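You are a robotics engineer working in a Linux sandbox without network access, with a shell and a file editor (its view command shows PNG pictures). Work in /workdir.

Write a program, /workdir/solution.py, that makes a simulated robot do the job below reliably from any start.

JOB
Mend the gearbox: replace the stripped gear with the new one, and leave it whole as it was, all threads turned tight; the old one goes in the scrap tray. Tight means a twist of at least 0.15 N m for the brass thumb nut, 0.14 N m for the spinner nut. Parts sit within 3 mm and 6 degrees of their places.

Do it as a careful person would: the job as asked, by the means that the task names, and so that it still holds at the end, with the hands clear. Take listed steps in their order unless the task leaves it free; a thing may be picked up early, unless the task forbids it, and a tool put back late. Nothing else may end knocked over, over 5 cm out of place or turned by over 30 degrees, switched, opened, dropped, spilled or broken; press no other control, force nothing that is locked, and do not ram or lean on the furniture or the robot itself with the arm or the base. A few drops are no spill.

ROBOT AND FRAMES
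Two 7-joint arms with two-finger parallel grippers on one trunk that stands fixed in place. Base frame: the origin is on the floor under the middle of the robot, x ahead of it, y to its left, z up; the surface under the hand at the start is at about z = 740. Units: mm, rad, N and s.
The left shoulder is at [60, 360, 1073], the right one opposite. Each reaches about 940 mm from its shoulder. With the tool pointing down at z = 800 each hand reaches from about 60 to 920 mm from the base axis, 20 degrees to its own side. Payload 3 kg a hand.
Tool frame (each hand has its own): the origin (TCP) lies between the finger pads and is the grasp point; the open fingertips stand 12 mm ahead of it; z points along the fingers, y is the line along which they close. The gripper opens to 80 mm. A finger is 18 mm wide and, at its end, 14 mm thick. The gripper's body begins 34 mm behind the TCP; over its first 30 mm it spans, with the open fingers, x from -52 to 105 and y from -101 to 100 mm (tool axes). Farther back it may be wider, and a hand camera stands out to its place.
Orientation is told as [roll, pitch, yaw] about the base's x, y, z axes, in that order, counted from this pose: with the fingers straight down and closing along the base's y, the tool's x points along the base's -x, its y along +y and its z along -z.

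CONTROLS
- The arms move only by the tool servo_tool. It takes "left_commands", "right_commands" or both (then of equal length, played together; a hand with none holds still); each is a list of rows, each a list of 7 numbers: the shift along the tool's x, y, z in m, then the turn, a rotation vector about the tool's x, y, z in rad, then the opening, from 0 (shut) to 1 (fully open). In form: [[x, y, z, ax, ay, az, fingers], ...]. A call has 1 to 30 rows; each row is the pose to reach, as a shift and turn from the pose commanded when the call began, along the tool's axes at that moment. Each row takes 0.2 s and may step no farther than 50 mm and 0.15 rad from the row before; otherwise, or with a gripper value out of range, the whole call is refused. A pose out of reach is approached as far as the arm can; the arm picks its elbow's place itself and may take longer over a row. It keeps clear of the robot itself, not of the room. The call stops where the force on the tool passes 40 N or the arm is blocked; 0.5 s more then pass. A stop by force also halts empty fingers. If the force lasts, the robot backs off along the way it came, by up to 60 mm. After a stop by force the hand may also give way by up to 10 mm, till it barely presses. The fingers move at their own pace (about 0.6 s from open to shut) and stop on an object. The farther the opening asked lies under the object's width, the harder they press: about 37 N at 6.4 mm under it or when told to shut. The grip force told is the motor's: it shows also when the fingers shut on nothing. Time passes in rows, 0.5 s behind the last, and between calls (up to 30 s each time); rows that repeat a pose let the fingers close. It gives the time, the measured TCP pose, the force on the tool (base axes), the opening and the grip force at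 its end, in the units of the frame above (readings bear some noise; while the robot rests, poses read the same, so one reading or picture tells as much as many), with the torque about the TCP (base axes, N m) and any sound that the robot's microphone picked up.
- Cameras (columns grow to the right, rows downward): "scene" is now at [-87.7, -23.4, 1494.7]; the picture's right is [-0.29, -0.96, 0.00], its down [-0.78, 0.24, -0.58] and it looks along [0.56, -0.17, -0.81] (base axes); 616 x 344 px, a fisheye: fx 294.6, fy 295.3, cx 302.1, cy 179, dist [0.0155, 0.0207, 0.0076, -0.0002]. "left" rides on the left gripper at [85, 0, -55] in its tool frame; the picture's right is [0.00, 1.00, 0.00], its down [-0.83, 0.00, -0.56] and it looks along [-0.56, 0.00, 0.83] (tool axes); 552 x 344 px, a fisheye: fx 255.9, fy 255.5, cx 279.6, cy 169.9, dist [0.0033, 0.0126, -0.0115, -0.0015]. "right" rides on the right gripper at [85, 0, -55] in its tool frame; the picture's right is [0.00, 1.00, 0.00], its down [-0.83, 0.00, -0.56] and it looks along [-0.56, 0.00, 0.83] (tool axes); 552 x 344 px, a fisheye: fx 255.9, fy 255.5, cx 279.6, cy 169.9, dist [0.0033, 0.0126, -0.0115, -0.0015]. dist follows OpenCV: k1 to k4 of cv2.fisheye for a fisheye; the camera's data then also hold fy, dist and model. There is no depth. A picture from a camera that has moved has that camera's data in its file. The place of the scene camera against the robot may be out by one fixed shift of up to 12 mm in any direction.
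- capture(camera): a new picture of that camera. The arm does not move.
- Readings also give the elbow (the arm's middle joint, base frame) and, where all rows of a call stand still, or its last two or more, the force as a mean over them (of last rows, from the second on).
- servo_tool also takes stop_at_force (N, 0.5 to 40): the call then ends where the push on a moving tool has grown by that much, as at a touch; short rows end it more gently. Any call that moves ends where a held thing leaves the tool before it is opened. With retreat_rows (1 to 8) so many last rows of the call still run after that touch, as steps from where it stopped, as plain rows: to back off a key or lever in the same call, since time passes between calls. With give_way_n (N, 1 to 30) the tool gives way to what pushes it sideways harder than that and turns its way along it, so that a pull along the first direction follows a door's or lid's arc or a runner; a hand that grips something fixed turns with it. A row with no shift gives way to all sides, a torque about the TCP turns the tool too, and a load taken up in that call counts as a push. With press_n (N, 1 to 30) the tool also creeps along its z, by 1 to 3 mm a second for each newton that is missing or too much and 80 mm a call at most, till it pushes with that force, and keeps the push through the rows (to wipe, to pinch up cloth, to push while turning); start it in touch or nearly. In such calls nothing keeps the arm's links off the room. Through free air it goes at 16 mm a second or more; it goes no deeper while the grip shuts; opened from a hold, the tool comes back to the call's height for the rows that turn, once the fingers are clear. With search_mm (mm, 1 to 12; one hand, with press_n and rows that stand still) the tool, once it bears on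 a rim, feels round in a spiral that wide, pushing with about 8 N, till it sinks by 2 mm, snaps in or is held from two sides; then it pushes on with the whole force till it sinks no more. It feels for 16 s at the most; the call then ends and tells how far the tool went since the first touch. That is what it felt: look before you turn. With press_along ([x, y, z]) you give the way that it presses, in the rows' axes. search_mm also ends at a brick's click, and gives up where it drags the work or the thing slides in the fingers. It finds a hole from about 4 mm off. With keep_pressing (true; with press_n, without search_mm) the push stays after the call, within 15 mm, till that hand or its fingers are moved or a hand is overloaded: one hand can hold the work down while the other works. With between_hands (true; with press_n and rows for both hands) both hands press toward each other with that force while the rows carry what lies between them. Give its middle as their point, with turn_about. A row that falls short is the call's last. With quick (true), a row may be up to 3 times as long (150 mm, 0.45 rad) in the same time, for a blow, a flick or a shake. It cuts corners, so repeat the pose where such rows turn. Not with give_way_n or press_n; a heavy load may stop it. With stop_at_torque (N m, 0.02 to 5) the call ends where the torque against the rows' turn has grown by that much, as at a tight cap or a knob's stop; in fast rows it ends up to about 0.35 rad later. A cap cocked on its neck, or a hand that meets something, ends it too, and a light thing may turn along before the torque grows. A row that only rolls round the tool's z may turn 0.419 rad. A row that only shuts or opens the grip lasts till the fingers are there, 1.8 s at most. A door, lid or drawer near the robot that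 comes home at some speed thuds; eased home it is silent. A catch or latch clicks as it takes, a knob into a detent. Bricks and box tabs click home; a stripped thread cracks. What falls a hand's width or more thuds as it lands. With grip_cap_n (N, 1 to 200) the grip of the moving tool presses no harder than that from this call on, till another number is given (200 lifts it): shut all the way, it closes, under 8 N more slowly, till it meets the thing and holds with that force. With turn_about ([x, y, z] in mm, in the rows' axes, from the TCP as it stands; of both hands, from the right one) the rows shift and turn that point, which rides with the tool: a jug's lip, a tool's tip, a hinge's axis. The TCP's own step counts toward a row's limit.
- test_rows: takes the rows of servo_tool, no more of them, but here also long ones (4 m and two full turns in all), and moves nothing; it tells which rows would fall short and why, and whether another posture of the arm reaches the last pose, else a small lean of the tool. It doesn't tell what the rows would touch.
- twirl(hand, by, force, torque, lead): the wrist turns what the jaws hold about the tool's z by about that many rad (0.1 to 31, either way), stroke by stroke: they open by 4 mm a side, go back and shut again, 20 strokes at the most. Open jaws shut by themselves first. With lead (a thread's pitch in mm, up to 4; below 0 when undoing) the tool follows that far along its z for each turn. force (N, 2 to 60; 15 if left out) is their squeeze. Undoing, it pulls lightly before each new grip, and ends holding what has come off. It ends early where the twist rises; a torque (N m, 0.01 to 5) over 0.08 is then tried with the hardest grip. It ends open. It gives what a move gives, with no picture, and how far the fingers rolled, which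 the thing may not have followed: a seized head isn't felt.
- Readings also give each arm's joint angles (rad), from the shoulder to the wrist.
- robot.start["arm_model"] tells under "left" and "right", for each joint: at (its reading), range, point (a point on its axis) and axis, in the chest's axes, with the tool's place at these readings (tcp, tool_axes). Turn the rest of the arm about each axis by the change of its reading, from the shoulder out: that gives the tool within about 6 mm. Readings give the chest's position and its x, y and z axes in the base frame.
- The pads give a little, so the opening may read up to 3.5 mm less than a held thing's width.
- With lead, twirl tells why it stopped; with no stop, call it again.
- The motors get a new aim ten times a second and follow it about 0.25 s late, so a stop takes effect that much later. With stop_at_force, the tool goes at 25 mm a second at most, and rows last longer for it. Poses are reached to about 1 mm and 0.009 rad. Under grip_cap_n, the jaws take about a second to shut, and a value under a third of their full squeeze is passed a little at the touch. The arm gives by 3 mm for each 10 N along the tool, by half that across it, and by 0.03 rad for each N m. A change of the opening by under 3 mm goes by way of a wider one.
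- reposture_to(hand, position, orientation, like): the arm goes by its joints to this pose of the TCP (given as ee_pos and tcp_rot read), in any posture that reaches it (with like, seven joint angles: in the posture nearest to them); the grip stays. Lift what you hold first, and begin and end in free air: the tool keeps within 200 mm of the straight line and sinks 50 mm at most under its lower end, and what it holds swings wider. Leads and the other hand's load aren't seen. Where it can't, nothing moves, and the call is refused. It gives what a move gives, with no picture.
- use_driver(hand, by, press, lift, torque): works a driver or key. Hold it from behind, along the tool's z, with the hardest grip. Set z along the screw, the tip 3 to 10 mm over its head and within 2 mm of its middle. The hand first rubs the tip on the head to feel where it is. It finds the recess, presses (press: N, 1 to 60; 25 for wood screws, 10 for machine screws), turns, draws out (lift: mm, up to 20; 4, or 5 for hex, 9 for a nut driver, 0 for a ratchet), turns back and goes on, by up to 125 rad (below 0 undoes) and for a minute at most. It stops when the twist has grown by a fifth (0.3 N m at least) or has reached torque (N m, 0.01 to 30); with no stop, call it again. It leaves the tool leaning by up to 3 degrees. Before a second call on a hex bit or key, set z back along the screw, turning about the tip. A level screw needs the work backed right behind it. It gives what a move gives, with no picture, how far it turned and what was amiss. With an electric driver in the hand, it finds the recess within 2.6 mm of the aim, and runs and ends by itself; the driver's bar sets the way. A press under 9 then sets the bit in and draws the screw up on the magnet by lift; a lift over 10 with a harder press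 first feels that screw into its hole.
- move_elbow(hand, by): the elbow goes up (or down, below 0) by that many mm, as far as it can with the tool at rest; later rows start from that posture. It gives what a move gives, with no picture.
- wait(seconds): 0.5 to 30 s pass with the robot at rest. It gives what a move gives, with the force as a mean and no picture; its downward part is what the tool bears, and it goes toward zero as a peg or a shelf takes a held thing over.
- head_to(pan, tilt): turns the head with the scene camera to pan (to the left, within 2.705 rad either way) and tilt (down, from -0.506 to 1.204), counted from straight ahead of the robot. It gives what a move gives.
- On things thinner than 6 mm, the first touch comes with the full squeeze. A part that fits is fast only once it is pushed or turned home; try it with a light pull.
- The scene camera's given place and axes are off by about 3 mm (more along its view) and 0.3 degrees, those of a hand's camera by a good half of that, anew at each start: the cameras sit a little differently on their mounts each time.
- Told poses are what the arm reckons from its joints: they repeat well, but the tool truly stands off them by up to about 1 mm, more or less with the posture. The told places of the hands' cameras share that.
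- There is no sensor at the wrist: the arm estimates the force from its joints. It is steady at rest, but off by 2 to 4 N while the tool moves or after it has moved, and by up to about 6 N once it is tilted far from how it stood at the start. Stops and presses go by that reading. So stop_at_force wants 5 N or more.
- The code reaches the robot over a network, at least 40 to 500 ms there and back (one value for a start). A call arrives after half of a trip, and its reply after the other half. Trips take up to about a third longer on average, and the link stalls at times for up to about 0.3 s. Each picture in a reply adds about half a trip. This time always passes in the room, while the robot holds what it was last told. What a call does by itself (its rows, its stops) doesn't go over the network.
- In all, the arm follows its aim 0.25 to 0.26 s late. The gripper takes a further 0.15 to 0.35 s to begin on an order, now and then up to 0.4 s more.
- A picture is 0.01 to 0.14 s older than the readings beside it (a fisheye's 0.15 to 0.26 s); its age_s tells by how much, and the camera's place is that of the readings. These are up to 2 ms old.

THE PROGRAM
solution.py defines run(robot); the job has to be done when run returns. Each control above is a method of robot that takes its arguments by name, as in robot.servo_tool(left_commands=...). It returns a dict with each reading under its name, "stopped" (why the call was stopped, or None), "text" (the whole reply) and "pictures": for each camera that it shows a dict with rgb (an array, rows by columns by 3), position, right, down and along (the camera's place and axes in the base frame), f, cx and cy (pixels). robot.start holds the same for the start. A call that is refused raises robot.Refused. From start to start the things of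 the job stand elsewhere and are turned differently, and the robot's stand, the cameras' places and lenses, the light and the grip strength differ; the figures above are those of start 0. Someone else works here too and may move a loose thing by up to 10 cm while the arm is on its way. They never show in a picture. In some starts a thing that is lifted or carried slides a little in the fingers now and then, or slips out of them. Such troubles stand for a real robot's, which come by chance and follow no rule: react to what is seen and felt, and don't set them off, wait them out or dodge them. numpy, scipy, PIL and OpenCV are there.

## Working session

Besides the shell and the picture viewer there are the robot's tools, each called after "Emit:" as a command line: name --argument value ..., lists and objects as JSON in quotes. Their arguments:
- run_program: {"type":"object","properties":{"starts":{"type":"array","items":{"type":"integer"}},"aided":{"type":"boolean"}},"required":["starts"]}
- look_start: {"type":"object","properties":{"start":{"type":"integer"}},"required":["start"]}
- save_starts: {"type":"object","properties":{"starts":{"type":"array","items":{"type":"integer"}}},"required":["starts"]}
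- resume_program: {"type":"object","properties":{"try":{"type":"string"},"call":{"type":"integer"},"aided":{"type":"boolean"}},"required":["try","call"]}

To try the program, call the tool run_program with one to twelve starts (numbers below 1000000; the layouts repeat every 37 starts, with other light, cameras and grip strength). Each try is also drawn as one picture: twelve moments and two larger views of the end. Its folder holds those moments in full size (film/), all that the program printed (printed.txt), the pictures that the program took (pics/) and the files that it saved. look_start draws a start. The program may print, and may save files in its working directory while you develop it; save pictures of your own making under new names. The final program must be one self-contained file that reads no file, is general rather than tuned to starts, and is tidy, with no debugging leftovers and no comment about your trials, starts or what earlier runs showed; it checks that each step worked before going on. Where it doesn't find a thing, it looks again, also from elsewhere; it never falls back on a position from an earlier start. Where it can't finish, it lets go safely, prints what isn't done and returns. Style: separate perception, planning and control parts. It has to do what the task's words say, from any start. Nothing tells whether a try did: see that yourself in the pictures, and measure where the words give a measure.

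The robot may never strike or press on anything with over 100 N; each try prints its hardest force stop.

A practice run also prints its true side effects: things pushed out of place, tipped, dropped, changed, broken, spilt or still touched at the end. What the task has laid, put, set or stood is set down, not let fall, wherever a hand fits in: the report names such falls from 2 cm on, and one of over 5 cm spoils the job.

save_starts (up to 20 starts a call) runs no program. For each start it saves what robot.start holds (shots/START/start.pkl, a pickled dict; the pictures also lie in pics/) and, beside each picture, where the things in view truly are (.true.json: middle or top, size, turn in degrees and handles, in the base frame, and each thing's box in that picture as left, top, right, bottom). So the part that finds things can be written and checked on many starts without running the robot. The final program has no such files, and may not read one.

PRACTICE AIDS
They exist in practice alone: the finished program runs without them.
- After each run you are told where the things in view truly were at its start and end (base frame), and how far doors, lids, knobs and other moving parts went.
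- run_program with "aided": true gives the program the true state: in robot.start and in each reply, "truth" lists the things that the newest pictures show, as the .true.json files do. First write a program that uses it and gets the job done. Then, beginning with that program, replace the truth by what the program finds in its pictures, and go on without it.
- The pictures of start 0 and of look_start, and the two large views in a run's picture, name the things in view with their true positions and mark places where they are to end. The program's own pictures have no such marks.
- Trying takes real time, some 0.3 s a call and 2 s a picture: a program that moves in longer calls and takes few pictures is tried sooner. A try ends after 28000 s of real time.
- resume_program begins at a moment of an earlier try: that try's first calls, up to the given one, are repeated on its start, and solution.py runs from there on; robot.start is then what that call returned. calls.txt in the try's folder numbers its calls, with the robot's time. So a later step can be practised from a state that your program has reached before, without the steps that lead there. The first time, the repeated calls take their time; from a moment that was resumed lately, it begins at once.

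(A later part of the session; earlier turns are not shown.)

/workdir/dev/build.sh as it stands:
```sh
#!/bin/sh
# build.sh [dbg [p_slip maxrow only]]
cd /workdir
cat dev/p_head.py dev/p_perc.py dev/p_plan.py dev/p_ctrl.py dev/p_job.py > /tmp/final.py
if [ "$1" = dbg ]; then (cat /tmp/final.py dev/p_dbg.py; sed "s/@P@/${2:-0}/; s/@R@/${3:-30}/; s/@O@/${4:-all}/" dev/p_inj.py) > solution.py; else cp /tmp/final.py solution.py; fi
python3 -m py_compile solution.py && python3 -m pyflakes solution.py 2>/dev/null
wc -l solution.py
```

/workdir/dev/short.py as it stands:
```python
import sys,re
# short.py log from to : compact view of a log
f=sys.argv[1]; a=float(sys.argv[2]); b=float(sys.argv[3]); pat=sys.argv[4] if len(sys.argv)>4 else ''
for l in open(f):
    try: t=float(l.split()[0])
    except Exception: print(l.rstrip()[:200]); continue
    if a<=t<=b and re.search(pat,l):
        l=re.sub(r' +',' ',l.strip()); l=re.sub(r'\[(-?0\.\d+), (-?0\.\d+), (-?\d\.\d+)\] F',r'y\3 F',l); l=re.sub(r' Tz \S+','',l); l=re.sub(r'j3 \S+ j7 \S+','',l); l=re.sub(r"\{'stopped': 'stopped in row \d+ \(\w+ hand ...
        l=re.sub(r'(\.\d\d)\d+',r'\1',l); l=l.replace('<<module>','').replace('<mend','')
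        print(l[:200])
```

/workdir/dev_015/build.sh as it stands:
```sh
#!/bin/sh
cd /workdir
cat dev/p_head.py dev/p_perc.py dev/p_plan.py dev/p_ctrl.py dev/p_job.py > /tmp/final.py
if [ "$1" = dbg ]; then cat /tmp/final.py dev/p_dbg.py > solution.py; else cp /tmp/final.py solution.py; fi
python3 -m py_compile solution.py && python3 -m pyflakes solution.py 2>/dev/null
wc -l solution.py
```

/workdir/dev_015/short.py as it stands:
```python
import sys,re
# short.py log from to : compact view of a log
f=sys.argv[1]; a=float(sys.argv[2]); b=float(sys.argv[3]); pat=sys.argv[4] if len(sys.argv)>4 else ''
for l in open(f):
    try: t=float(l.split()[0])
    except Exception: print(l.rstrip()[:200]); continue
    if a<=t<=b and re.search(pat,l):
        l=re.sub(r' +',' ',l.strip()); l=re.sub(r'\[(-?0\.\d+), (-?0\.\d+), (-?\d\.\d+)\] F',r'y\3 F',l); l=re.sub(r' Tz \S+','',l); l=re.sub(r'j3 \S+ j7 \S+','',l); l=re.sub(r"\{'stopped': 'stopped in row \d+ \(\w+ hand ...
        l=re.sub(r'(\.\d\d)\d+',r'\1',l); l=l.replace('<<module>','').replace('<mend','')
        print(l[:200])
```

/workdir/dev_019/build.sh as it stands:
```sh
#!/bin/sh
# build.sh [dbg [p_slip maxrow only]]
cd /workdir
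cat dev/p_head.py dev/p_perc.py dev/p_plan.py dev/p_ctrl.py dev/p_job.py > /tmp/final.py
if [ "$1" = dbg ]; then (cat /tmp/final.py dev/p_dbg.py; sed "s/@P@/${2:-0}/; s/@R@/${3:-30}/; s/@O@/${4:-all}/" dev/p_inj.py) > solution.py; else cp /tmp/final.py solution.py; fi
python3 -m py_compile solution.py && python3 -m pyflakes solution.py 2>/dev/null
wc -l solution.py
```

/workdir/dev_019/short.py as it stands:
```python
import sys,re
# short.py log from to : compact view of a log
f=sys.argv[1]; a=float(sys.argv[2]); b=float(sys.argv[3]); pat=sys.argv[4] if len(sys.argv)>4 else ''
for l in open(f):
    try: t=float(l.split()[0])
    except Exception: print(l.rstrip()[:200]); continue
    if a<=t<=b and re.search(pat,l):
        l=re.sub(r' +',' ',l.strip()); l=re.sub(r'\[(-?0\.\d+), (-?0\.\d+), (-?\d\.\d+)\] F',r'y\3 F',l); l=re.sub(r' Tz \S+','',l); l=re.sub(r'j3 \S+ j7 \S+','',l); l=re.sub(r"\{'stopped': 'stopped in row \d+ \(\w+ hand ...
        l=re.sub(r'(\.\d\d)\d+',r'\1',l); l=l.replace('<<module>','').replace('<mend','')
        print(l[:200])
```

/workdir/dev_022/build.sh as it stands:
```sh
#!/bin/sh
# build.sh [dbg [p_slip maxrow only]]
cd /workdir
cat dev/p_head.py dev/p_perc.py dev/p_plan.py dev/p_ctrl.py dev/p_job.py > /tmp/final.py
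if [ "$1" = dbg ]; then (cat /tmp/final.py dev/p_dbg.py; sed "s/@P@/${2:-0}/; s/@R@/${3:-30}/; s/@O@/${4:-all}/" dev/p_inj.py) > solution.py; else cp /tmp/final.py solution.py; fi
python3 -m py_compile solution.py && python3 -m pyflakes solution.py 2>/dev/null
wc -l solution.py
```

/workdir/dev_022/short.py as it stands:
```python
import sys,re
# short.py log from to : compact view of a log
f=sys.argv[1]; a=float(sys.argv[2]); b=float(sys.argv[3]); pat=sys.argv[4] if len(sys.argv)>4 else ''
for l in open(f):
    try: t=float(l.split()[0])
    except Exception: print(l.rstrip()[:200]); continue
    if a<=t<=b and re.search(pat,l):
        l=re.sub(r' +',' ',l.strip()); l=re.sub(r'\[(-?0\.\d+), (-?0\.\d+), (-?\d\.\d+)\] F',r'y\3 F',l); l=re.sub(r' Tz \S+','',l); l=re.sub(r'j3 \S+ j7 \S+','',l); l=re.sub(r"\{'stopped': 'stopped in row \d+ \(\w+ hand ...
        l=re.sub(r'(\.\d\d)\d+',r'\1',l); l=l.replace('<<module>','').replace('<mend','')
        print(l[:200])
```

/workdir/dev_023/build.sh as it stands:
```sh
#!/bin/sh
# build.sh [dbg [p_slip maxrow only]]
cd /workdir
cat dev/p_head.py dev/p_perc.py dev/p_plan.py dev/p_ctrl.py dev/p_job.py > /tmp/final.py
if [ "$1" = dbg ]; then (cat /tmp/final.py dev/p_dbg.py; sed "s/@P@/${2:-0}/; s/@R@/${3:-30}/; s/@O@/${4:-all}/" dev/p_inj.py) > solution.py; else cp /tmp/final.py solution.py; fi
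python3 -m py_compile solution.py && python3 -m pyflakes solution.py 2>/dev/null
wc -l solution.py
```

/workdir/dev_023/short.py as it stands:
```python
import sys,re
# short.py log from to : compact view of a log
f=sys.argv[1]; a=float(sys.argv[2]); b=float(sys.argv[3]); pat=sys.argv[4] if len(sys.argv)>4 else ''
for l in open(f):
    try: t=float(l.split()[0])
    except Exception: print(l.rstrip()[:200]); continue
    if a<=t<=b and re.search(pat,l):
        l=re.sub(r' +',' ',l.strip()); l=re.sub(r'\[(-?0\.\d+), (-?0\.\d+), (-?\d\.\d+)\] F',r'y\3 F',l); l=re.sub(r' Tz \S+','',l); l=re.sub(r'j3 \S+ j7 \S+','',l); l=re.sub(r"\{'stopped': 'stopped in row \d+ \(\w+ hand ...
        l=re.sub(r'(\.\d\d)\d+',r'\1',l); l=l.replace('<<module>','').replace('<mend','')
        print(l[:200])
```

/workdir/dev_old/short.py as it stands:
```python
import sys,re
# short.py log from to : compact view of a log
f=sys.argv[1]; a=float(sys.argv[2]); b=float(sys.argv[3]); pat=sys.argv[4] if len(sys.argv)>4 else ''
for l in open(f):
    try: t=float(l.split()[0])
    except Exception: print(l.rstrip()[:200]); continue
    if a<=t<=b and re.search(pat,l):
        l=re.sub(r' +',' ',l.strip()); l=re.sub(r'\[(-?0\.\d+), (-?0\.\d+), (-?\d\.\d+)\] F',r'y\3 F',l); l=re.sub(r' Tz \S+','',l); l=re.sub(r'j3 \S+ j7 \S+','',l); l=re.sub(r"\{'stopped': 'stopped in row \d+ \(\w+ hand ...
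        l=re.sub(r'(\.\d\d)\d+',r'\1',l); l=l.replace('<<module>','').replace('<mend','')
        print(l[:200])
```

Emit:
run_program --starts '[75,78,81,83,85,88,90,93,94,96,97,100]'

```text
start 75: the program ran to its end; ended at 969 s after 419 calls; force stops 0; side effects: none; picture: runs/025_start75/film.png
truly, at the start (base frame, mm): new gear middle [672.0, 103.0, 763.0], turned -45.0 degrees; gear guard middle [750.0, 250.0, 826.0], turned -90.0 degrees; slow flyer propeller middle [750.0, 250.0, 859.0], turned -90.0 degrees; brass thumb nut middle [750.0, 306.0, 837.0], turned -90.0 degrees; brass thumb nut middle [750.0, 194.0, 837.0], turned -90.0 degrees; spinner nut middle [750.0, 250.0, 880.0], turned -90.0 degrees; stripped gear middle [750.0, 250.0, 831.0], turned -90.0 degrees; scrap tray top [810.0, -5.0, 744.0], turned -90.0 degrees; quad propeller middle [656.0, -310.0, 763.0], turned -90.0 degrees; quad propeller middle [712.0, -310.0, 763.0], turned -90.0 degrees; scrap tray middle [810.0, -5.0, 754.0], turned -90.0 degrees; quad propeller middle [768.0, -310.0, 763.0], turned -90.0 degrees; propeller board middle [740.0, -310.0, 752.0], turned -90.0 degrees
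truly, at the end (base frame, mm): new gear middle [750.0, 250.0, 831.0], turned 104.0 degrees; gear guard middle [750.0, 250.0, 826.0], turned -90.0 degrees; slow flyer propeller middle [750.0, 250.0, 859.0], turned -91.0 degrees; brass thumb nut middle [750.0, 306.0, 837.0], turned 177.0 degrees; brass thumb nut middle [750.0, 194.0, 837.0], turned -141.0 degrees; spinner nut middle [750.0, 250.0, 880.0], turned 149.0 degrees; stripped gear middle [801.0, -9.0, 767.0], turned -106.0 degrees; scrap tray top [810.0, -5.0, 744.0], turned -90.0 degrees; quad propeller middle [656.0, -310.0, 763.0], turned -90.0 degrees
the first thumb nut has left the fingers; trying again
The gearbox is mended and the stripped gear is in the scrap tray.

start 78: the program ran to its end; ended at 1022 s after 390 calls; force stops 0; side effects: none; picture: runs/025_start78/film.png
truly, at the start (base frame, mm): new gear middle [686.0, -99.0, 763.0], turned 107.0 degrees; gear guard middle [750.0, 200.0, 826.0], turned -90.0 degrees; slow flyer propeller middle [750.0, 200.0, 859.0], turned -90.0 degrees; brass thumb nut middle [750.0, 256.0, 837.0], turned -90.0 degrees; brass thumb nut middle [750.0, 144.0, 837.0], turned -90.0 degrees; spinner nut middle [750.0, 200.0, 880.0], turned -90.0 degrees; stripped gear middle [750.0, 200.0, 831.0], turned -90.0 degrees; scrap tray top [810.0, -55.0, 744.0], turned -90.0 degrees; quad propeller middle [656.0, -360.0, 763.0], turned -90.0 degrees; quad propeller middle [712.0, -360.0, 763.0], turned -90.0 degrees; scrap tray middle [810.0, -55.0, 754.0], turned -90.0 degrees
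truly, at the end (base frame, mm): new gear middle [751.0, 200.0, 831.0], turned -138.0 degrees; gear guard middle [751.0, 199.0, 826.0], turned -90.0 degrees; slow flyer propeller middle [751.0, 200.0, 859.0], turned -90.0 degrees; brass thumb nut middle [750.0, 256.0, 837.0], turned -152.0 degrees; brass thumb nut middle [750.0, 144.0, 837.0], turned -153.0 degrees; spinner nut middle [750.0, 200.0, 881.0], turned 163.0 degrees; stripped gear middle [798.0, -81.0, 767.0], turned -120.0 degrees; scrap tray top [810.0, -55.0, 744.0], turned -90.0 degrees; quad propeller middle [656.0, -360.0, 763.0], turned -90.0 degrees
The gearbox is mended and the stripped gear is in the scrap tray.

start 81: the program ran to its end; ended at 938 s after 393 calls; force stops 0; side effects: none; picture: runs/025_start81/film.png
truly, at the start (base frame, mm): new gear middle [626.0, 93.0, 763.0], turned 25.0 degrees; gear guard middle [750.0, 150.0, 826.0], turned -90.0 degrees; slow flyer propeller middle [750.0, 150.0, 859.0], turned -90.0 degrees; brass thumb nut middle [750.0, 206.0, 837.0], turned -90.0 degrees; brass thumb nut middle [750.0, 94.0, 837.0], turned -90.0 degrees; spinner nut middle [750.0, 150.0, 880.0], turned -90.0 degrees; stripped gear middle [750.0, 150.0, 831.0], turned -90.0 degrees; scrap tray top [810.0, -105.0, 744.0], turned -90.0 degrees; drive parts board middle [730.0, 415.0, 752.0], turned -90.0 degrees
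truly, at the end (base frame, mm): new gear middle [750.0, 150.0, 831.0], turned 63.0 degrees; gear guard middle [751.0, 150.0, 826.0], turned -90.0 degrees; slow flyer propeller middle [750.0, 150.0, 859.0], turned -91.0 degrees; brass thumb nut middle [750.0, 206.0, 837.0], turned -145.0 degrees; brass thumb nut middle [750.0, 94.0, 837.0], turned -153.0 degrees; spinner nut middle [750.0, 150.0, 881.0], turned 163.0 degrees; stripped gear middle [811.0, -106.0, 767.0], turned -113.0 degrees; scrap tray top [810.0, -105.0, 744.0], turned -90.0 degrees; quad propeller middle [656.0, -410.0, 763.0], turned -90.0 degrees; quad propeller middle [712.0, -410.0, 763.0], turned -90.0 degrees
The gearbox is mended and the stripped gear is in the scrap tray.

start 83: the program ran to its end; ended at 962 s after 389 calls; force stops 0; side effects: none; picture: runs/025_start83/film.png
truly, at the start (base frame, mm): new gear middle [638.0, 216.0, 763.0], turned 152.0 degrees; gear guard middle [750.0, 100.0, 826.0], turned -90.0 degrees; slow flyer propeller middle [750.0, 100.0, 859.0], turned -90.0 degrees; brass thumb nut middle [750.0, 156.0, 837.0], turned -90.0 degrees; brass thumb nut middle [750.0, 44.0, 837.0], turned -90.0 degrees; spinner nut middle [750.0, 100.0, 880.0], turned -90.0 degrees; stripped gear middle [750.0, 100.0, 831.0], turned -90.0 degrees; scrap tray top [746.0, -102.0, 744.0], turned -166.0 degrees; scrap tray middle [746.0, -102.0, 754.0], turned -166.0 degrees; drive parts board middle [730.0, 365.0, 752.0], turned -90.0 degrees
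truly, at the end (base frame, mm): new gear middle [750.0, 99.0, 831.0], turned -115.0 degrees; gear guard middle [750.0, 100.0, 826.0], turned -90.0 degrees; slow flyer propeller middle [750.0, 99.0, 859.0], turned -94.0 degrees; brass thumb nut middle [750.0, 156.0, 837.0], turned -153.0 degrees; brass thumb nut middle [750.0, 44.0, 837.0], turned 123.0 degrees; spinner nut middle [750.0, 100.0, 881.0], turned 177.0 degrees; stripped gear middle [744.0, -101.0, 767.0], turned -114.0 degrees; scrap tray top [746.0, -102.0, 744.0], turned -166.0 degrees; quad propeller middle [656.0, -460.0, 763.0], turned -90.0 degrees; quad propeller middle [712.0, -460.0, 763.0], turned -90.0 degrees
The gearbox is mended and the stripped gear is in the scrap tray.

start 85: the program ran to its end; ended at 923 s after 390 calls; force stops 0; side effects: none; picture: runs/025_start85/film.png
truly, at the start (base frame, mm): new gear middle [617.0, 183.0, 763.0], turned -119.0 degrees; gear guard middle [750.0, 200.0, 826.0], turned -90.0 degrees; slow flyer propeller middle [750.0, 200.0, 859.0], turned -90.0 degrees; brass thumb nut middle [750.0, 256.0, 837.0], turned -90.0 degrees; brass thumb nut middle [750.0, 144.0, 837.0], turned -90.0 degrees; spinner nut middle [750.0, 200.0, 880.0], turned -90.0 degrees; stripped gear middle [750.0, 200.0, 831.0], turned -90.0 degrees; scrap tray top [810.0, -55.0, 744.0], turned -90.0 degrees; quad propeller middle [656.0, -360.0, 763.0], turned -90.0 degrees; quad propeller middle [712.0, -360.0, 763.0], turned -90.0 degrees; quad propeller middle [768.0, -360.0, 763.0], turned -90.0 degrees; propeller board middle [740.0, -360.0, 752.0], turned -90.0 degrees; quad propeller middle [824.0, -360.0, 763.0], turned -90.0 degrees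; scrap tray middle [810.0, -55.0, 754.0], turned -90.0 degrees; drive parts board middle [730.0, 465.0, 752.0], turned -90.0 degrees
truly, at the end (base frame, mm): new gear middle [750.0, 200.0, 831.0], turned -25.0 degrees; gear guard middle [750.0, 200.0, 826.0], turned -90.0 degrees; slow flyer propeller middle [750.0, 199.0, 859.0], turned -91.0 degrees; brass thumb nut middle [750.0, 256.0, 837.0], turned -153.0 degrees; brass thumb nut middle [750.0, 144.0, 837.0], turned -145.0 degrees; spinner nut middle [750.0, 200.0, 881.0], turned 165.0 degrees; stripped gear middle [801.0, -80.0, 767.0], turned -121.0 degrees; scrap tray top [810.0, -55.0, 744.0], turned -90.0 degrees; quad propeller middle [656.0, -360.0, 763.0], turned -90.0 degrees
The gearbox is mended and the stripped gear is in the scrap tray.

start 88: the program ran to its end; ended at 1253 s after 484 calls; force stops 1, the hardest at 40 N; side effects: none; picture: runs/025_start88/film.png
truly, at the start (base frame, mm): new gear middle [651.0, -54.0, 763.0], turned 32.0 degrees; gear guard middle [750.0, 150.0, 826.0], turned -90.0 degrees; slow flyer propeller middle [750.0, 150.0, 859.0], turned -90.0 degrees; brass thumb nut middle [750.0, 206.0, 837.0], turned -90.0 degrees; brass thumb nut middle [750.0, 94.0, 837.0], turned -90.0 degrees; spinner nut middle [750.0, 150.0, 880.0], turned -90.0 degrees; stripped gear middle [750.0, 150.0, 831.0], turned -90.0 degrees; scrap tray top [810.0, -105.0, 744.0], turned -90.0 degrees; drive parts board middle [730.0, 415.0, 752.0], turned -90.0 degrees; scrap tray middle [810.0, -105.0, 754.0], turned -90.0 degrees; quad propeller middle [656.0, -410.0, 763.0], turned -90.0 degrees
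truly, at the end (base frame, mm): new gear middle [751.0, 150.0, 831.0], turned 140.0 degrees; gear guard middle [751.0, 149.0, 826.0], turned -90.0 degrees; slow flyer propeller middle [750.0, 149.0, 859.0], turned -91.0 degrees; brass thumb nut middle [750.0, 206.0, 837.0], turned -161.0 degrees; brass thumb nut middle [750.0, 94.0, 837.0], turned 102.0 degrees; spinner nut middle [750.0, 150.0, 881.0], turned 179.0 degrees; stripped gear middle [810.0, -105.0, 767.0], turned -117.0 degrees; scrap tray top [810.0, -105.0, 744.0], turned -90.0 degrees; quad propeller middle [656.0, -410.0, 763.0], turned -90.0 degrees; quad propeller middle [712.0, -410.0, 763.0], turned -90.0 degrees
the second thumb nut has left the fingers; trying again
the left hand was stopped: stopped in row 9 (left hand): the force on the tool passed its limit at 40 N (the readings are from after the stop); the commanded pose is now the measured one; trying again
The gearbox is mended and the stripped gear is in the scrap tray.

start 90: the program ran to its end; ended at 1110 s after 459 calls; force stops 0; side effects: none; picture: runs/025_start90/film.png
truly, at the start (base frame, mm): new gear middle [651.0, -37.0, 763.0], turned 129.0 degrees; gear guard middle [750.0, 100.0, 826.0], turned -90.0 degrees; slow flyer propeller middle [750.0, 100.0, 859.0], turned -90.0 degrees; brass thumb nut middle [750.0, 156.0, 837.0], turned -90.0 degrees; brass thumb nut middle [750.0, 44.0, 837.0], turned -90.0 degrees; spinner nut middle [750.0, 100.0, 880.0], turned -90.0 degrees; stripped gear middle [750.0, 100.0, 831.0], turned -90.0 degrees; scrap tray top [810.0, -155.0, 744.0], turned -90.0 degrees; quad propeller middle [656.0, -460.0, 763.0], turned -90.0 degrees; quad propeller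 middle [712.0, -460.0, 763.0], turned -90.0 degrees; scrap tray middle [810.0, -155.0, 754.0], turned -90.0 degrees; drive parts board middle [730.0, 365.0, 752.0], turned -90.0 degrees; quad propeller middle [768.0, -460.0, 763.0], turned -90.0 degrees; propeller board middle [740.0, -460.0, 752.0], turned -90.0 degrees
truly, at the end (base frame, mm): new gear middle [750.0, 100.0, 831.0], turned -150.0 degrees; gear guard middle [750.0, 99.0, 826.0], turned -90.0 degrees; slow flyer propeller middle [750.0, 99.0, 859.0], turned -91.0 degrees; brass thumb nut middle [750.0, 156.0, 837.0], turned -72.0 degrees; brass thumb nut middle [750.0, 44.0, 837.0], turned 125.0 degrees; spinner nut middle [750.0, 100.0, 881.0], turned 163.0 degrees; stripped gear middle [811.0, -155.0, 767.0], turned -117.0 degrees; scrap tray top [810.0, -155.0, 744.0], turned -90.0 degrees; quad propeller middle [656.0, -460.0, 763.0], turned -90.0 degrees; quad propeller middle [712.0, -460.0, 763.0], turned -90.0 degrees
the first thumb nut has left the fingers; trying again
the new gear has left the fingers; trying again
the fingers did not close on the new gear; trying again
The gearbox is mended and the stripped gear is in the scrap tray.

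start 93: the program ran to its end; ended at 922 s after 384 calls; force stops 0; side effects: none; picture: runs/025_start93/film.png
truly, at the start (base frame, mm): new gear middle [673.0, 215.0, 763.0], turned 135.0 degrees; gear guard middle [750.0, 100.0, 826.0], turned -90.0 degrees; slow flyer propeller middle [750.0, 100.0, 859.0], turned -90.0 degrees; brass thumb nut middle [750.0, 156.0, 837.0], turned -90.0 degrees; brass thumb nut middle [750.0, 44.0, 837.0], turned -90.0 degrees; spinner nut middle [750.0, 100.0, 880.0], turned -90.0 degrees; stripped gear middle [750.0, 100.0, 831.0], turned -90.0 degrees; scrap tray top [810.0, -155.0, 744.0], turned -90.0 degrees; drive parts board middle [730.0, 365.0, 752.0], turned -90.0 degrees
truly, at the end (base frame, mm): new gear middle [750.0, 100.0, 831.0], turned -161.0 degrees; gear guard middle [750.0, 100.0, 826.0], turned -90.0 degrees; slow flyer propeller middle [750.0, 99.0, 859.0], turned -90.0 degrees; brass thumb nut middle [750.0, 156.0, 837.0], turned -151.0 degrees; brass thumb nut middle [750.0, 44.0, 837.0], turned 125.0 degrees; spinner nut middle [750.0, 100.0, 881.0], turned 163.0 degrees; stripped gear middle [811.0, -155.0, 767.0], turned -120.0 degrees; scrap tray top [810.0, -155.0, 744.0], turned -90.0 degrees; quad propeller middle [656.0, -460.0, 763.0], turned -90.0 degrees; quad propeller middle [712.0, -460.0, 763.0], turned -90.0 degrees
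The gearbox is mended and the stripped gear is in the scrap tray.

start 94: the program ran to its end; ended at 1127 s after 475 calls; force stops 5, the hardest at 40 N; side effects: dv nut1 on the floor; picture: runs/025_start94/film.png
truly, at the start (base frame, mm): new gear middle [617.0, -59.0, 763.0], turned 23.0 degrees; gear guard middle [750.0, 200.0, 826.0], turned -90.0 degrees; slow flyer propeller middle [750.0, 200.0, 859.0], turned -90.0 degrees; brass thumb nut middle [750.0, 256.0, 837.0], turned -90.0 degrees; brass thumb nut middle [750.0, 144.0, 837.0], turned -90.0 degrees; spinner nut middle [750.0, 200.0, 880.0], turned -90.0 degrees; stripped gear middle [750.0, 200.0, 831.0], turned -90.0 degrees; scrap tray top [810.0, -55.0, 744.0], turned -90.0 degrees; drive parts board middle [730.0, 465.0, 752.0], turned -90.0 degrees
truly, at the end (base frame, mm): new gear middle [750.0, 200.0, 831.0], turned 142.0 degrees; gear guard middle [750.0, 199.0, 826.0], turned -90.0 degrees; slow flyer propeller middle [687.0, 464.0, 754.0], turned -91.0 degrees; brass thumb nut middle [750.0, 256.0, 837.0], turned -156.0 degrees; brass thumb nut middle [-1755.0, -817.0, 7.0], turned -94.0 degrees; spinner nut middle [625.0, 464.0, 765.0], turned 9.0 degrees; stripped gear middle [798.0, -80.0, 767.0], turned -118.0 degrees; scrap tray top [810.0, -55.0, 744.0], turned -90.0 degrees; quad propeller middle [656.0, -360.0, 763.0], turned -90.0 degrees
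the second thumb nut has left the fingers; trying again
the left hand was stopped: stopped in row 1 (left hand): the force on the tool passed its limit at 40 N (the readings are from after the stop); the commanded pose is now the measured one; trying again
the left hand was stopped: stopped in row 1 (left hand): the force on the tool passed its limit at 40 N (the readings are from after the stop); the commanded pose is now the measured one; trying again
the second thumb nut has left the fingers; trying again
the left hand was stopped: stopped in row 1 (left hand): the force on the tool passed its limit at 40 N (the readings are from after the stop); the commanded pose is now the measured one; trying again
the left hand was stopped: stopped in row 1 (left hand): the force on the tool passed its limit at 40 N (the readings are from after the stop); the commanded pose is now the measured one; trying again
the left hand was stopped: stopped in row 1 (left hand): the force on the tool passed its limit at 40 N (the readings are from after the stop); the commanded pose is now the measured one; trying again
the second thumb nut has left the fingers; trying again
Stopped: the second thumb nut gave trouble 8 times.
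Not done: fit the second thumb nut; fit the propeller; fit the spinner nut; see that the stripped gear is still in the tray.

start 96: the program ran to its end; ended at 1163 s after 435 calls; force stops 2, the hardest at 40 N; side effects: none; picture: runs/025_start96/film.png
truly, at the start (base frame, mm): new gear middle [639.0, 167.0, 763.0], turned -61.0 degrees; gear guard middle [750.0, 250.0, 826.0], turned -90.0 degrees; slow flyer propeller middle [750.0, 250.0, 859.0], turned -90.0 degrees; brass thumb nut middle [750.0, 306.0, 837.0], turned -90.0 degrees; brass thumb nut middle [750.0, 194.0, 837.0], turned -90.0 degrees; spinner nut middle [750.0, 250.0, 880.0], turned -90.0 degrees; stripped gear middle [750.0, 250.0, 831.0], turned -90.0 degrees; scrap tray top [810.0, -5.0, 744.0], turned -90.0 degrees; quad propeller middle [656.0, -310.0, 763.0], turned -90.0 degrees; quad propeller middle [712.0, -310.0, 763.0], turned -90.0 degrees; quad propeller middle [768.0, -310.0, 763.0], turned -90.0 degrees; propeller board middle [740.0, -310.0, 752.0], turned -90.0 degrees; scrap tray middle [810.0, -5.0, 754.0], turned -90.0 degrees; quad propeller middle [824.0, -310.0, 763.0], turned -90.0 degrees; drive parts board middle [730.0, 515.0, 752.0], turned -90.0 degrees
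truly, at the end (base frame, mm): new gear middle [750.0, 250.0, 831.0], turned -32.0 degrees; gear guard middle [751.0, 249.0, 826.0], turned -90.0 degrees; slow flyer propeller middle [750.0, 249.0, 859.0], turned -92.0 degrees; brass thumb nut middle [750.0, 306.0, 837.0], turned -149.0 degrees; brass thumb nut middle [750.0, 194.0, 837.0], turned 81.0 degrees; spinner nut middle [750.0, 250.0, 881.0], turned 157.0 degrees; stripped gear middle [798.0, -9.0, 767.0], turned -86.0 degrees; scrap tray top [810.0, -5.0, 744.0], turned -90.0 degrees; quad propeller middle [656.0, -310.0, 763.0], turned -90.0 degrees
something is in the way of the propeller; trying again
something is in the way of the propeller; trying again
the fingers did not close on the first thumb nut; trying again
the fingers did not close on the second thumb nut; trying again
the left hand was stopped: it fell short; trying again
The gearbox is mended and the stripped gear is in the scrap tray.

start 97: the program ran to its end; ended at 1000 s after 390 calls; force stops 0; side effects: none; picture: runs/025_start97/film.png
truly, at the start (base frame, mm): new gear middle [743.0, 18.0, 763.0], turned 100.0 degrees; gear guard middle [800.0, 200.0, 826.0], turned -90.0 degrees; slow flyer propeller middle [800.0, 200.0, 859.0], turned -90.0 degrees; brass thumb nut middle [800.0, 256.0, 837.0], turned -90.0 degrees; brass thumb nut middle [800.0, 144.0, 837.0], turned -90.0 degrees; spinner nut middle [800.0, 200.0, 880.0], turned -90.0 degrees; stripped gear middle [800.0, 200.0, 831.0], turned -90.0 degrees; scrap tray top [860.0, -55.0, 744.0], turned -90.0 degrees; quad propeller middle [706.0, -360.0, 763.0], turned -90.0 degrees
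truly, at the end (base frame, mm): new gear middle [801.0, 200.0, 831.0], turned -156.0 degrees; gear guard middle [800.0, 199.0, 826.0], turned -90.0 degrees; slow flyer propeller middle [800.0, 199.0, 859.0], turned -91.0 degrees; brass thumb nut middle [800.0, 256.0, 837.0], turned -153.0 degrees; brass thumb nut middle [800.0, 144.0, 837.0], turned 123.0 degrees; spinner nut middle [800.0, 200.0, 880.0], turned 147.0 degrees; stripped gear middle [846.0, -81.0, 767.0], turned -119.0 degrees; scrap tray top [860.0, -55.0, 744.0], turned -90.0 degrees
The gearbox is mended and the stripped gear is in the scrap tray.

start 100: the program ran to its end; ended at 1014 s after 386 calls; force stops 0; side effects: none; picture: runs/025_start100/film.png
truly, at the start (base frame, mm): new gear middle [686.0, 57.0, 763.0], turned -175.0 degrees; gear guard middle [800.0, 150.0, 826.0], turned -90.0 degrees; slow flyer propeller middle [800.0, 150.0, 859.0], turned -90.0 degrees; brass thumb nut middle [800.0, 206.0, 837.0], turned -90.0 degrees; brass thumb nut middle [800.0, 94.0, 837.0], turned -90.0 degrees; spinner nut middle [800.0, 150.0, 880.0], turned -90.0 degrees; stripped gear middle [800.0, 150.0, 831.0], turned -90.0 degrees; scrap tray top [860.0, -105.0, 744.0], turned -90.0 degrees; quad propeller middle [706.0, -410.0, 763.0], turned -90.0 degrees; scrap tray middle [860.0, -105.0, 754.0], turned -90.0 degrees; quad propeller middle [762.0, -410.0, 763.0], turned -90.0 degrees
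truly, at the end (base frame, mm): new gear middle [800.0, 150.0, 831.0], turned 7.0 degrees; gear guard middle [800.0, 149.0, 826.0], turned -90.0 degrees; slow flyer propeller middle [800.0, 150.0, 859.0], turned -91.0 degrees; brass thumb nut middle [800.0, 206.0, 837.0], turned -156.0 degrees; brass thumb nut middle [800.0, 94.0, 837.0], turned 135.0 degrees; spinner nut middle [800.0, 150.0, 881.0], turned 161.0 degrees; stripped gear middle [850.0, -131.0, 767.0], turned -114.0 degrees; scrap tray top [860.0, -105.0, 744.0], turned -90.0 degrees; quad propeller middle [706.0, -410.0, 763.0], turned -90.0 degrees
The gearbox is mended and the stripped gear is in the scrap tray.
```

```bash
cd /workdir; sh dev/build.sh dbg; ls runs/025_start94; ls runs/025_start94/pics | wc -l; tail -5 runs/025_start94/calls.txt
```

```text
1937 solution.py
calls.txt
film
film.png
pics
printed.txt
solution.py
114
471 1116.9 s wait
472 1118.3 s servo_tool
473 1120.3 s servo_tool
474 1125.2 s servo_tool
475 1126.3 s servo_tool
```

Emit:
run_program --starts '[88,94,96]' --aided true

```text
start 88: the program ran to its end; ended at 996 s after 385 calls; force stops 0; side effects: none; picture: runs/026_start88/film.png
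truly, at the start (base frame, mm): new gear middle [651.0, -54.0, 763.0], turned 32.0 degrees; gear guard middle [750.0, 150.0, 826.0], turned -90.0 degrees; slow flyer propeller middle [750.0, 150.0, 859.0], turned -90.0 degrees; brass thumb nut middle [750.0, 206.0, 837.0], turned -90.0 degrees; brass thumb nut middle [750.0, 94.0, 837.0], turned -90.0 degrees; spinner nut middle [750.0, 150.0, 880.0], turned -90.0 degrees; stripped gear middle [750.0, 150.0, 831.0], turned -90.0 degrees; scrap tray top [810.0, -105.0, 744.0], turned -90.0 degrees; drive parts board middle [730.0, 415.0, 752.0], turned -90.0 degrees; scrap tray middle [810.0, -105.0, 754.0], turned -90.0 degrees; quad propeller middle [656.0, -410.0, 763.0], turned -90.0 degrees
truly, at the end (base frame, mm): new gear middle [751.0, 150.0, 831.0], turned 140.0 degrees; gear guard middle [750.0, 149.0, 826.0], turned -90.0 degrees; slow flyer propeller middle [750.0, 149.0, 859.0], turned -91.0 degrees; brass thumb nut middle [750.0, 206.0, 837.0], turned -148.0 degrees; brass thumb nut middle [750.0, 94.0, 837.0], turned 99.0 degrees; spinner nut middle [750.0, 150.0, 881.0], turned 161.0 degrees; stripped gear middle [811.0, -105.0, 767.0], turned -117.0 degrees; scrap tray top [810.0, -105.0, 744.0], turned -90.0 degrees; quad propeller middle [656.0, -410.0, 763.0], turned -90.0 degrees; quad propeller middle [712.0, -410.0, 763.0], turned -90.0 degrees
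The gearbox is mended and the stripped gear is in the scrap tray.

start 94: the program ran to its end; ended at 977 s after 436 calls; force stops 0; side effects: none; picture: runs/026_start94/film.png
truly, at the start (base frame, mm): new gear middle [617.0, -59.0, 763.0], turned 23.0 degrees; gear guard middle [750.0, 200.0, 826.0], turned -90.0 degrees; slow flyer propeller middle [750.0, 200.0, 859.0], turned -90.0 degrees; brass thumb nut middle [750.0, 256.0, 837.0], turned -90.0 degrees; brass thumb nut middle [750.0, 144.0, 837.0], turned -90.0 degrees; spinner nut middle [750.0, 200.0, 880.0], turned -90.0 degrees; stripped gear middle [750.0, 200.0, 831.0], turned -90.0 degrees; scrap tray top [810.0, -55.0, 744.0], turned -90.0 degrees; drive parts board middle [730.0, 465.0, 752.0], turned -90.0 degrees
truly, at the end (base frame, mm): new gear middle [750.0, 200.0, 831.0], turned 142.0 degrees; gear guard middle [744.0, 486.0, 761.0], turned -91.0 degrees; slow flyer propeller middle [687.0, 465.0, 754.0], turned -95.0 degrees; brass thumb nut middle [623.0, 524.0, 756.0], turned 39.0 degrees; brass thumb nut middle [624.0, 405.0, 756.0], turned 38.0 degrees; spinner nut middle [625.0, 464.0, 765.0], turned 12.0 degrees; stripped gear middle [798.0, -81.0, 767.0], turned -109.0 degrees; scrap tray top [810.0, -55.0, 744.0], turned -90.0 degrees; quad propeller middle [656.0, -360.0, 763.0], turned -90.0 degrees
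the stripped gear has left the fingers; trying again
the guard has left the fingers; trying again
the guard may sit askew in the fingers; trying again
the guard may sit askew in the fingers; trying again
the guard may sit askew in the fingers; trying again
the guard may sit askew in the fingers; trying again
the guard may sit askew in the fingers; trying again
the guard may sit askew in the fingers; trying again
the guard may sit askew in the fingers; trying again
Stopped: the guard gave trouble 8 times.
Not done: fit the guard; fit the first thumb nut; fit the second thumb nut; fit the propeller; fit the spinner nut; see that the stripped gear is still in the tray.

start 96: the program ran to its end; ended at 1110 s after 407 calls; force stops 1, the hardest at 40 N; side effects: none; picture: runs/026_start96/film.png
truly, at the start (base frame, mm): new gear middle [639.0, 167.0, 763.0], turned -61.0 degrees; gear guard middle [750.0, 250.0, 826.0], turned -90.0 degrees; slow flyer propeller middle [750.0, 250.0, 859.0], turned -90.0 degrees; brass thumb nut middle [750.0, 306.0, 837.0], turned -90.0 degrees; brass thumb nut middle [750.0, 194.0, 837.0], turned -90.0 degrees; spinner nut middle [750.0, 250.0, 880.0], turned -90.0 degrees; stripped gear middle [750.0, 250.0, 831.0], turned -90.0 degrees; scrap tray top [810.0, -5.0, 744.0], turned -90.0 degrees; quad propeller middle [656.0, -310.0, 763.0], turned -90.0 degrees; quad propeller middle [712.0, -310.0, 763.0], turned -90.0 degrees; quad propeller middle [768.0, -310.0, 763.0], turned -90.0 degrees; propeller board middle [740.0, -310.0, 752.0], turned -90.0 degrees; scrap tray middle [810.0, -5.0, 754.0], turned -90.0 degrees; quad propeller middle [824.0, -310.0, 763.0], turned -90.0 degrees;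 drive parts board middle [730.0, 515.0, 752.0], turned -90.0 degrees
truly, at the end (base frame, mm): new gear middle [750.0, 250.0, 831.0], turned -32.0 degrees; gear guard middle [750.0, 250.0, 826.0], turned -90.0 degrees; slow flyer propeller middle [750.0, 250.0, 859.0], turned -90.0 degrees; brass thumb nut middle [750.0, 306.0, 837.0], turned -151.0 degrees; brass thumb nut middle [750.0, 194.0, 837.0], turned -164.0 degrees; spinner nut middle [750.0, 250.0, 880.0], turned 152.0 degrees; stripped gear middle [796.0, -9.0, 767.0], turned -66.0 degrees; scrap tray top [810.0, -5.0, 744.0], turned -90.0 degrees; quad propeller middle [656.0, -310.0, 763.0], turned -90.0 degrees
the fingers did not close on the first thumb nut; trying again
The gearbox is mended and the stripped gear is in the scrap tray.
```

```bash
cd /workdir; grep -n 'MISHAP\|limit' runs/026_start96/log.txt | cut -c1-200; python3 dev/short.py runs/026_start96/log.txt 0 190 | cut -c1-200 | grep -v 'travel<examine' | head -75
```

```text
70:  198.5 #70 grip<unscrew<detach l [751.9 307.3 843.9] [0.005, 0.005, -3.091] F [-1.3, 1.4, -0.6] Tz 0.01 w 21.7 g41 j3 0.6 j7 -2.7  {nut [-1.9 -1.3 -4.9] y-139 t0} {'stopped': 'stopped in row 17 (l
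72:  199.5 MISHAP the fingers did not close on the first thumb nut
1.7 #1 travel<survey l [ 630.4 219.6 1127.6] y0.0 F [-2.2, 1.5, -1.5] w 80.0 g0 
1.7 #2 capture left look<survey<_run_code
3.6 #3 travel<survey r [ 629.6 -219.6 1127.7] y0.0 F [-1.1, -3.0, -0.8] w 80.0 g0 
3.6 #4 capture right look<survey<_run_code
10.0 #5 travel<use r [ 469.4 -479.9 1128.4] y0.00 F [1.9, -0.3, 0.4] w 80.0 g0 
13.1 #6 travel<locate l [726.4 517.6 927.8] y0.23 F [-1.3, 1.3, -1.6] w 80.0 g0 
13.1 #7 capture left look<look<locate
16.7 #8 travel<measure_gearbox l [632.2 248.9 949.4] y0.02 F [-1.0, 0.8, -1.2] w 80.0 g0 
16.7 #9 capture left look<measure_gearbox<_run_code
20.5 #10 travel<close_on<unscrew l [748.3 251. 928.7] y-1.58 F [-0.2, -1.6, -0.4] w 41.0 g0 
21.7 #11 travel<close_on<unscrew l [749.4 252.3 924.1] y-1.58 F [0.1, -1.0, -0.3] w 41.0 g0 
24.6 #12 feel_down<close_on<unscrew l [748.6 251.6 880.6] y-1.59 F [-0.5, 0.6, -0.9] w 41.0 g0 
25.7 #13 feel_down<close_on<unscrew l [748.9 251.7 878.3] y-1.59 F [-0.7, -0.1, -0.7] w 41.0 g0 
27.5 #14 grip<close_on<unscrew l [750.5 251.8 878.8] y-1.59 F [4.8, -0.7, -0.6] w 26.0 g41  {propelle [ -0.5 -1.8 -19.8] y-90 t0} {spinner [-0.5 -1.8 2.2] y-90 t0}
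31.3 #15 grip<unscrew<detach l [750.9 251.3 878.3] y3.13 F [-1.8, -1.1, -0.9] w 26.1 g41  {propelle [ -0.9 -1.3 -19.3] y-90 t0} {spinner [-0.9 -1.3 1.7] y-90 t0}
32.3 #16 unscrew<detach<take l [750.9 251.3 878.3] y3.12 F [-2.0, -0.4, -1.0] w 26.1 g41  {propelle [ -0.9 -1.3 -19.3] y-90 t0} {spinner [-0.9 -1.3 1.7] y-90 t0}
35.5 #17 unscrew<detach<take l [750.4 251.4 877.6] y1.34 F [-1.7, 0.6, -9.2] w 26.1 g41  {propelle [ -0.4 -1.4 -18.6] y-90 t0} {spinner [-0.4 -1.4 3.4] y167 t0}
41.2 #18 grip<unscrew<detach l [751.1 251.2 877.4] y3.12 F [-1.3, 0.5, -1.9] w 25.6 g41  {propelle [ -1.1 -1.2 -18.4] y-90 t0} {spinner [-1.1 -1.2 3.6] y167 t0}
44.3 #19 unscrew<detach<take l [750.4 251.1 876.7] y1.34 F [-2.3, 0.4, -9.0] w 25.6 g42  {propelle [ -0.4 -1.1 -17.7] y-90 t0} {spinner [-0.4 -1.1 5.3] y63 t0}
50.0 #20 grip<unscrew<detach l [750.9 251.1 876.6] y3.12 F [-1.6, 2.6, -0.8] w 26.1 g41  {propelle [ -0.9 -1.1 -17.6] y-91 t0} {spinner [-0.9 -1.1 5.4] y63 t0}
53.2 #21 unscrew<detach<take l [750.3 251.5 875.6] y1.34 F [1.3, 1.9, -13.0] w 26.1 g40  {propelle [ -0.3 -1.5 -16.6] y-91 t0} {spinner [-0.3 -1.5 7.4] y-39 t0} {stripped [ -0.3 -1.5 -44.6] y-90 t0}
58.8 #22 grip<unscrew<detach l [751.1 251.2 876.3] y3.12 F [-1.4, 0.5, 3.2] w 25.8 g41  {propelle [ -1.1 -1.2 -17.3] y-104 t0} {spinner [-1.1 -1.2 6.7] y-39 t0}
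62.0 #23 unscrew<detach<take l [750.2 250.9 875.6] y1.34 F [-3.8, 0.1, -10.6] w 25.6 g41  {propelle [ -0.2 -0.9 -16.6] y-104 t0} {spinner [-0.2 -0.9 7.4] y-142 t0} {stripped [ -0.2 -0.9 -44.6] y-91 t0
67.6 #24 grip<unscrew<detach l [751.1 251.3 876.1] y3.12 F [-2.1, 2.2, 2.1] w 26.1 g41  {propelle [ -1.1 -1.3 -17.1] y-134 t0} {spinner [-1.1 -1.3 6.9] y-142 t0}
70.8 #25 unscrew<detach<take l [750.3 251.3 875. ] y1.34 F [-5.2, 0.5, -8.3] w 26.0 g41  {propelle [ -0.3 -1.3 -16. ] y-134 t0} {spinner [-0.3 -1.3 9. ] y116 t0} {stripped [ -0.3 -1.3 -44. ] y-91 t0}
76.7 #26 grip<unscrew<detach l [750.3 251.3 874.2] y3.12 F [-1.2, 2.3, -0.8] w 26.3 g41  {propelle [ -0.3 -1.3 -15.2] y143 t0} {spinner [-0.3 -1.3 9.8] y116 t0} {stripped [ -0.3 -1.3 -43.2] y-91 t0}
80.0 #27 unscrew<detach<take l [750.2 252.1 873.3] y1.34 F [1.6, 0.8, -8.5] w 26.3 g41  {propelle [ -0.2 -2.1 -14.3] y14 t0} {spinner [-0.2 -2.1 11.7] y14 t0} {stripped [ 0.8 -2.1 -42.3] y-48 t0}
85.0 #28 grip<unscrew<detach l [751.2 251.3 876.4] y3.11 F [-2.4, 1.3, 5.7] w 25.7 g41  {propelle [ -1.2 -1.3 -17.4] y-103 t0} {spinner [-1.2 -1.3 8.6] y14 t0}
88.2 #29 unscrew<detach<take l [750.3 251.2 875.5] y1.34 F [1.0, -0.6, -8.4] w 25.7 g41  {propelle [ -0.3 -1.2 -16.5] y-103 t0} {spinner [-0.3 -1.2 10.5] y-88 t0} {stripped [ 0.7 -1.2 -44.5] y-51 t0}
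94.6 #30 grip<unscrew<detach l [750.3 251.3 872.2] y3.12 F [-1.1, 0.1, -1.9] w 26.2 g41  {propelle [ -0.3 -1.3 -13.2] y149 t0} {spinner [-0.3 -1.3 13.8] y-88 t0} {stripped [ 0.7 -1.3 -41.2] y-51 t0}
97.8 #31 unscrew<detach<take l [750.3 251.8 871.5] y1.34 F [-0.1, 3.5, -11.0] w 26.2 g41  {propelle [ -0.3 -1.8 -12.5] y32 t1} {spinner [-0.3 -1.8 14.5] y170 t0} {stripped [ -0.3 -1.8 -40.5] y-50 t0}
103.3 #32 grip<unscrew<detach l [751.5 251.2 876.1] y3.11 F [-2.9, 0.8, 7.6] w 26.1 g41  {propelle [ -1.5 -1.2 -17.1] y-129 t0} {spinner [-1.5 -1.2 9.9] y169 t0}
106.7 #33 unscrew<detach<take l [751. 251.9 879.3] y1.34 F [-2.1, 0.8, -0.5] w 26.0 g41  {propelle [ -1. -1.9 -20.3] y-125 t0} {spinner [ 0. -1.9 11.7] y67 t0}
112.4 #34 carry<hover<lay_on l [627.1 516.1 801.6] y0.27 F [-2.6, -0.7, -1.9] w 26.0 g41  {spinner [ 0.9 -1.1 11.4] y6 t0}
112.4 #35 capture left look<is_in_place<lay_on<put_away
115.6 #36 feel_down<lower<lay_on l [626.5 516. 773.3] y0.26 F [-2.1, -1.0, -2.3] w 26.0 g41  {spinner [ 0.5 -1. 10.7] y5 t0}
118.0 #37 feel_down<lower<lay_on l [626.6 515.9 761.6] y0.26 F [-2.3, -1.3, -0.9] w 26.0 g41  {spinner [ 0.4 -0.9 11.4] y5 t0} STOP the force on the tool changed 
119.0 #38 feel_down<lower<lay_on l [626.7 515.9 761.5] y0.26 F [-3.7, -1.3, 3.2] w 26.0 g41  {spinner [ 0.3 -0.9 11.5] y5 t0}
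120.0 #39 feel_down<lower<lay_on l [626.6 515.8 761.6] y0.26 F [-2.2, -1.0, -0.9] w 26.0 g41  {spinner [ 0.4 -0.8 11.4] y5 t0}
121.3 #40 release<lower<lay_on l [626.6 515.9 761.6] y0.26 F [-2.1, -0.7, -1.2] w 41.0 g0 
123.3 #41 travel<close_on<detach l [625.8 516.1 927.8] y0.26 F [-0.8, 0.3, -0.7] w 41.0 g0 
127.1 #42 travel<close_on<detach l [751.9 251.8 927.7] y-1.55 F [-0.9, 0.7, -1.8] w 32.0 g0 
128.5 #43 travel<close_on<detach l [750.8 251. 895. ] y-1.55 F [0.1, -0.9, -0.7] w 32.0 g0 
130.5 #44 feel_down<close_on<detach l [750.9 251.1 869.9] y-1.55 F [-0.4, 0.2, -1.2] w 32.0 g0 
131.7 #45 feel_down<close_on<detach l [751. 251.4 866.5] y-1.55 F [-1.0, 0.3, -1.0] w 32.0 g0 
133.1 #46 grip<close_on<detach l [750.9 251.3 866.7] y-1.55 F [-1.2, -0.3, -1.0] w 16.0 g41  {gear gua [ -0.9 -1.3 -40.7] y-90 t0} {propelle [-0.9 -1.3 -7.7] y-114 t0} {stripped [ -0.9 -1.3 -35.7] y-5
134.5 #47 detach<take<strip l [750.9 251.4 882.2] y-1.55 F [-1.0, 0.7, -1.0] w 16.0 g41  {propelle [-0.9 -1.4 -7.2] y-114 t0}
139.2 #48 carry<hover<lay_on l [688. 515. 801.2] y-1.56 F [-0.5, -0.7, -0.5] w 16.0 g41  {propelle [ 0. -1. -7.2] y-115 t0}
139.2 #49 capture left look<is_in_place<lay_on<put_away
142.2 #50 feel_down<lower<lay_on l [688.7 516. 773.8] y-1.57 F [-1.4, 0.3, -1.7] w 16.0 g41  {propelle [-0.7 -1. -7.8] y-116 t1}
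144.6 #51 feel_down<lower<lay_on l [688.7 516.2 762.3] y-1.57 F [-2.2, -0.9, -1.9] w 16.0 g41  {propelle [ 0.3 -0.2 -7.3] y-116 t0} STOP the force on the tool changed 
145.6 #52 feel_down<lower<lay_on l [688.8 516.2 762.2] y-1.57 F [-3.8, -1.1, 2.1] w 16.0 g41  {propelle [ 0.2 -0.2 -7.2] y-116 t0}
146.6 #53 feel_down<lower<lay_on l [688.7 516.2 762.3] y-1.57 F [-2.7, -0.7, -0.9] w 16.0 g41  {propelle [ 0.3 -1.2 -7.3] y-116 t0}
148.0 #54 release<lower<lay_on l [688.7 516.1 762.3] y-1.57 F [-2.6, -0.8, -1.8] w 32.0 g0 
150.0 #55 travel<close_on<unscrew l [688.3 516. 927.5] y-1.57 F [-1.6, 1.2, -2.3] w 32.0 g0 
152.2 #56 travel<close_on<unscrew l [750.2 307.5 928.5] y-1.50 F [-1.2, 2.2, -1.8] w 37.0 g0 
153.6 #57 travel<close_on<unscrew l [749.9 307.1 872.1] y-1.50 F [-0.7, -0.3, -0.4] w 37.0 g0 
155.6 #58 feel_down<close_on<unscrew l [750.2 307.1 848.1] y-1.50 F [-1.0, -0.2, -0.4] w 37.0 g0 
156.8 #59 feel_down<close_on<unscrew l [750.1 307.3 845.4] y-1.50 F [-1.1, -0.1, -0.5] w 37.0 g0 
158.2 #60 grip<close_on<unscrew l [750.4 307.4 845.3] y-1.50 F [-1.2, 0.7, 1.0] w 21.9 g41  {nut [-0.4 -1.4 -8.3] y-90 t0}
162.4 #61 grip<unscrew<detach l [750.6 307.5 844.8] y-3.07 F [0.1, -0.4, -1.2] w 22.1 g41  {nut [-0.6 -1.5 -7.8] y-90 t0}
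163.4 #62 unscrew<detach<take l [750.6 307.5 844.8] y-3.07 F [-2.6, 1.1, 0.3] w 22.1 g40  {nut [-0.6 -1.5 -7.8] y-90 t0}
166.6 #63 unscrew<detach<take l [750.2 307.9 843.9] y1.43 F [0.3, 2.8, -7.8] w 22.1 g41  {nut [-0.2 -1.9 -5.9] y168 t0}
172.0 #64 grip<unscrew<detach l [750.5 307.2 844.3] y-3.07 F [1.4, -0.5, -0.3] w 21.7 g41  {nut [-0.5 -1.2 -6.3] y168 t0}
175.3 #65 unscrew<detach<take l [750.2 307.8 843.2] y1.42 F [0.5, -0.4, -9.3] w 21.7 g40  {nut [-0.2 -1.8 -5.2] y66 t0}
180.7 #66 grip<unscrew<detach l [750.7 307.4 844.1] y-3.07 F [-1.1, 2.2, 1.9] w 22.0 g41  {nut [-0.7 -1.4 -6.1] y66 t0}
183.9 #67 unscrew<detach<take l [750. 307.4 843. ] y1.43 F [1.4, -0.6, -11.5] w 22.0 g41  {nut [ 0. -1.4 -4. ] y-36 t0}
189.7 #68 grip<unscrew<detach l [751. 307.3 843.9] y-3.07 F [-1.1, 0.4, 3.5] w 21.6 g41  {nut [-1. -1.3 -4.9] y-36 t0}
```

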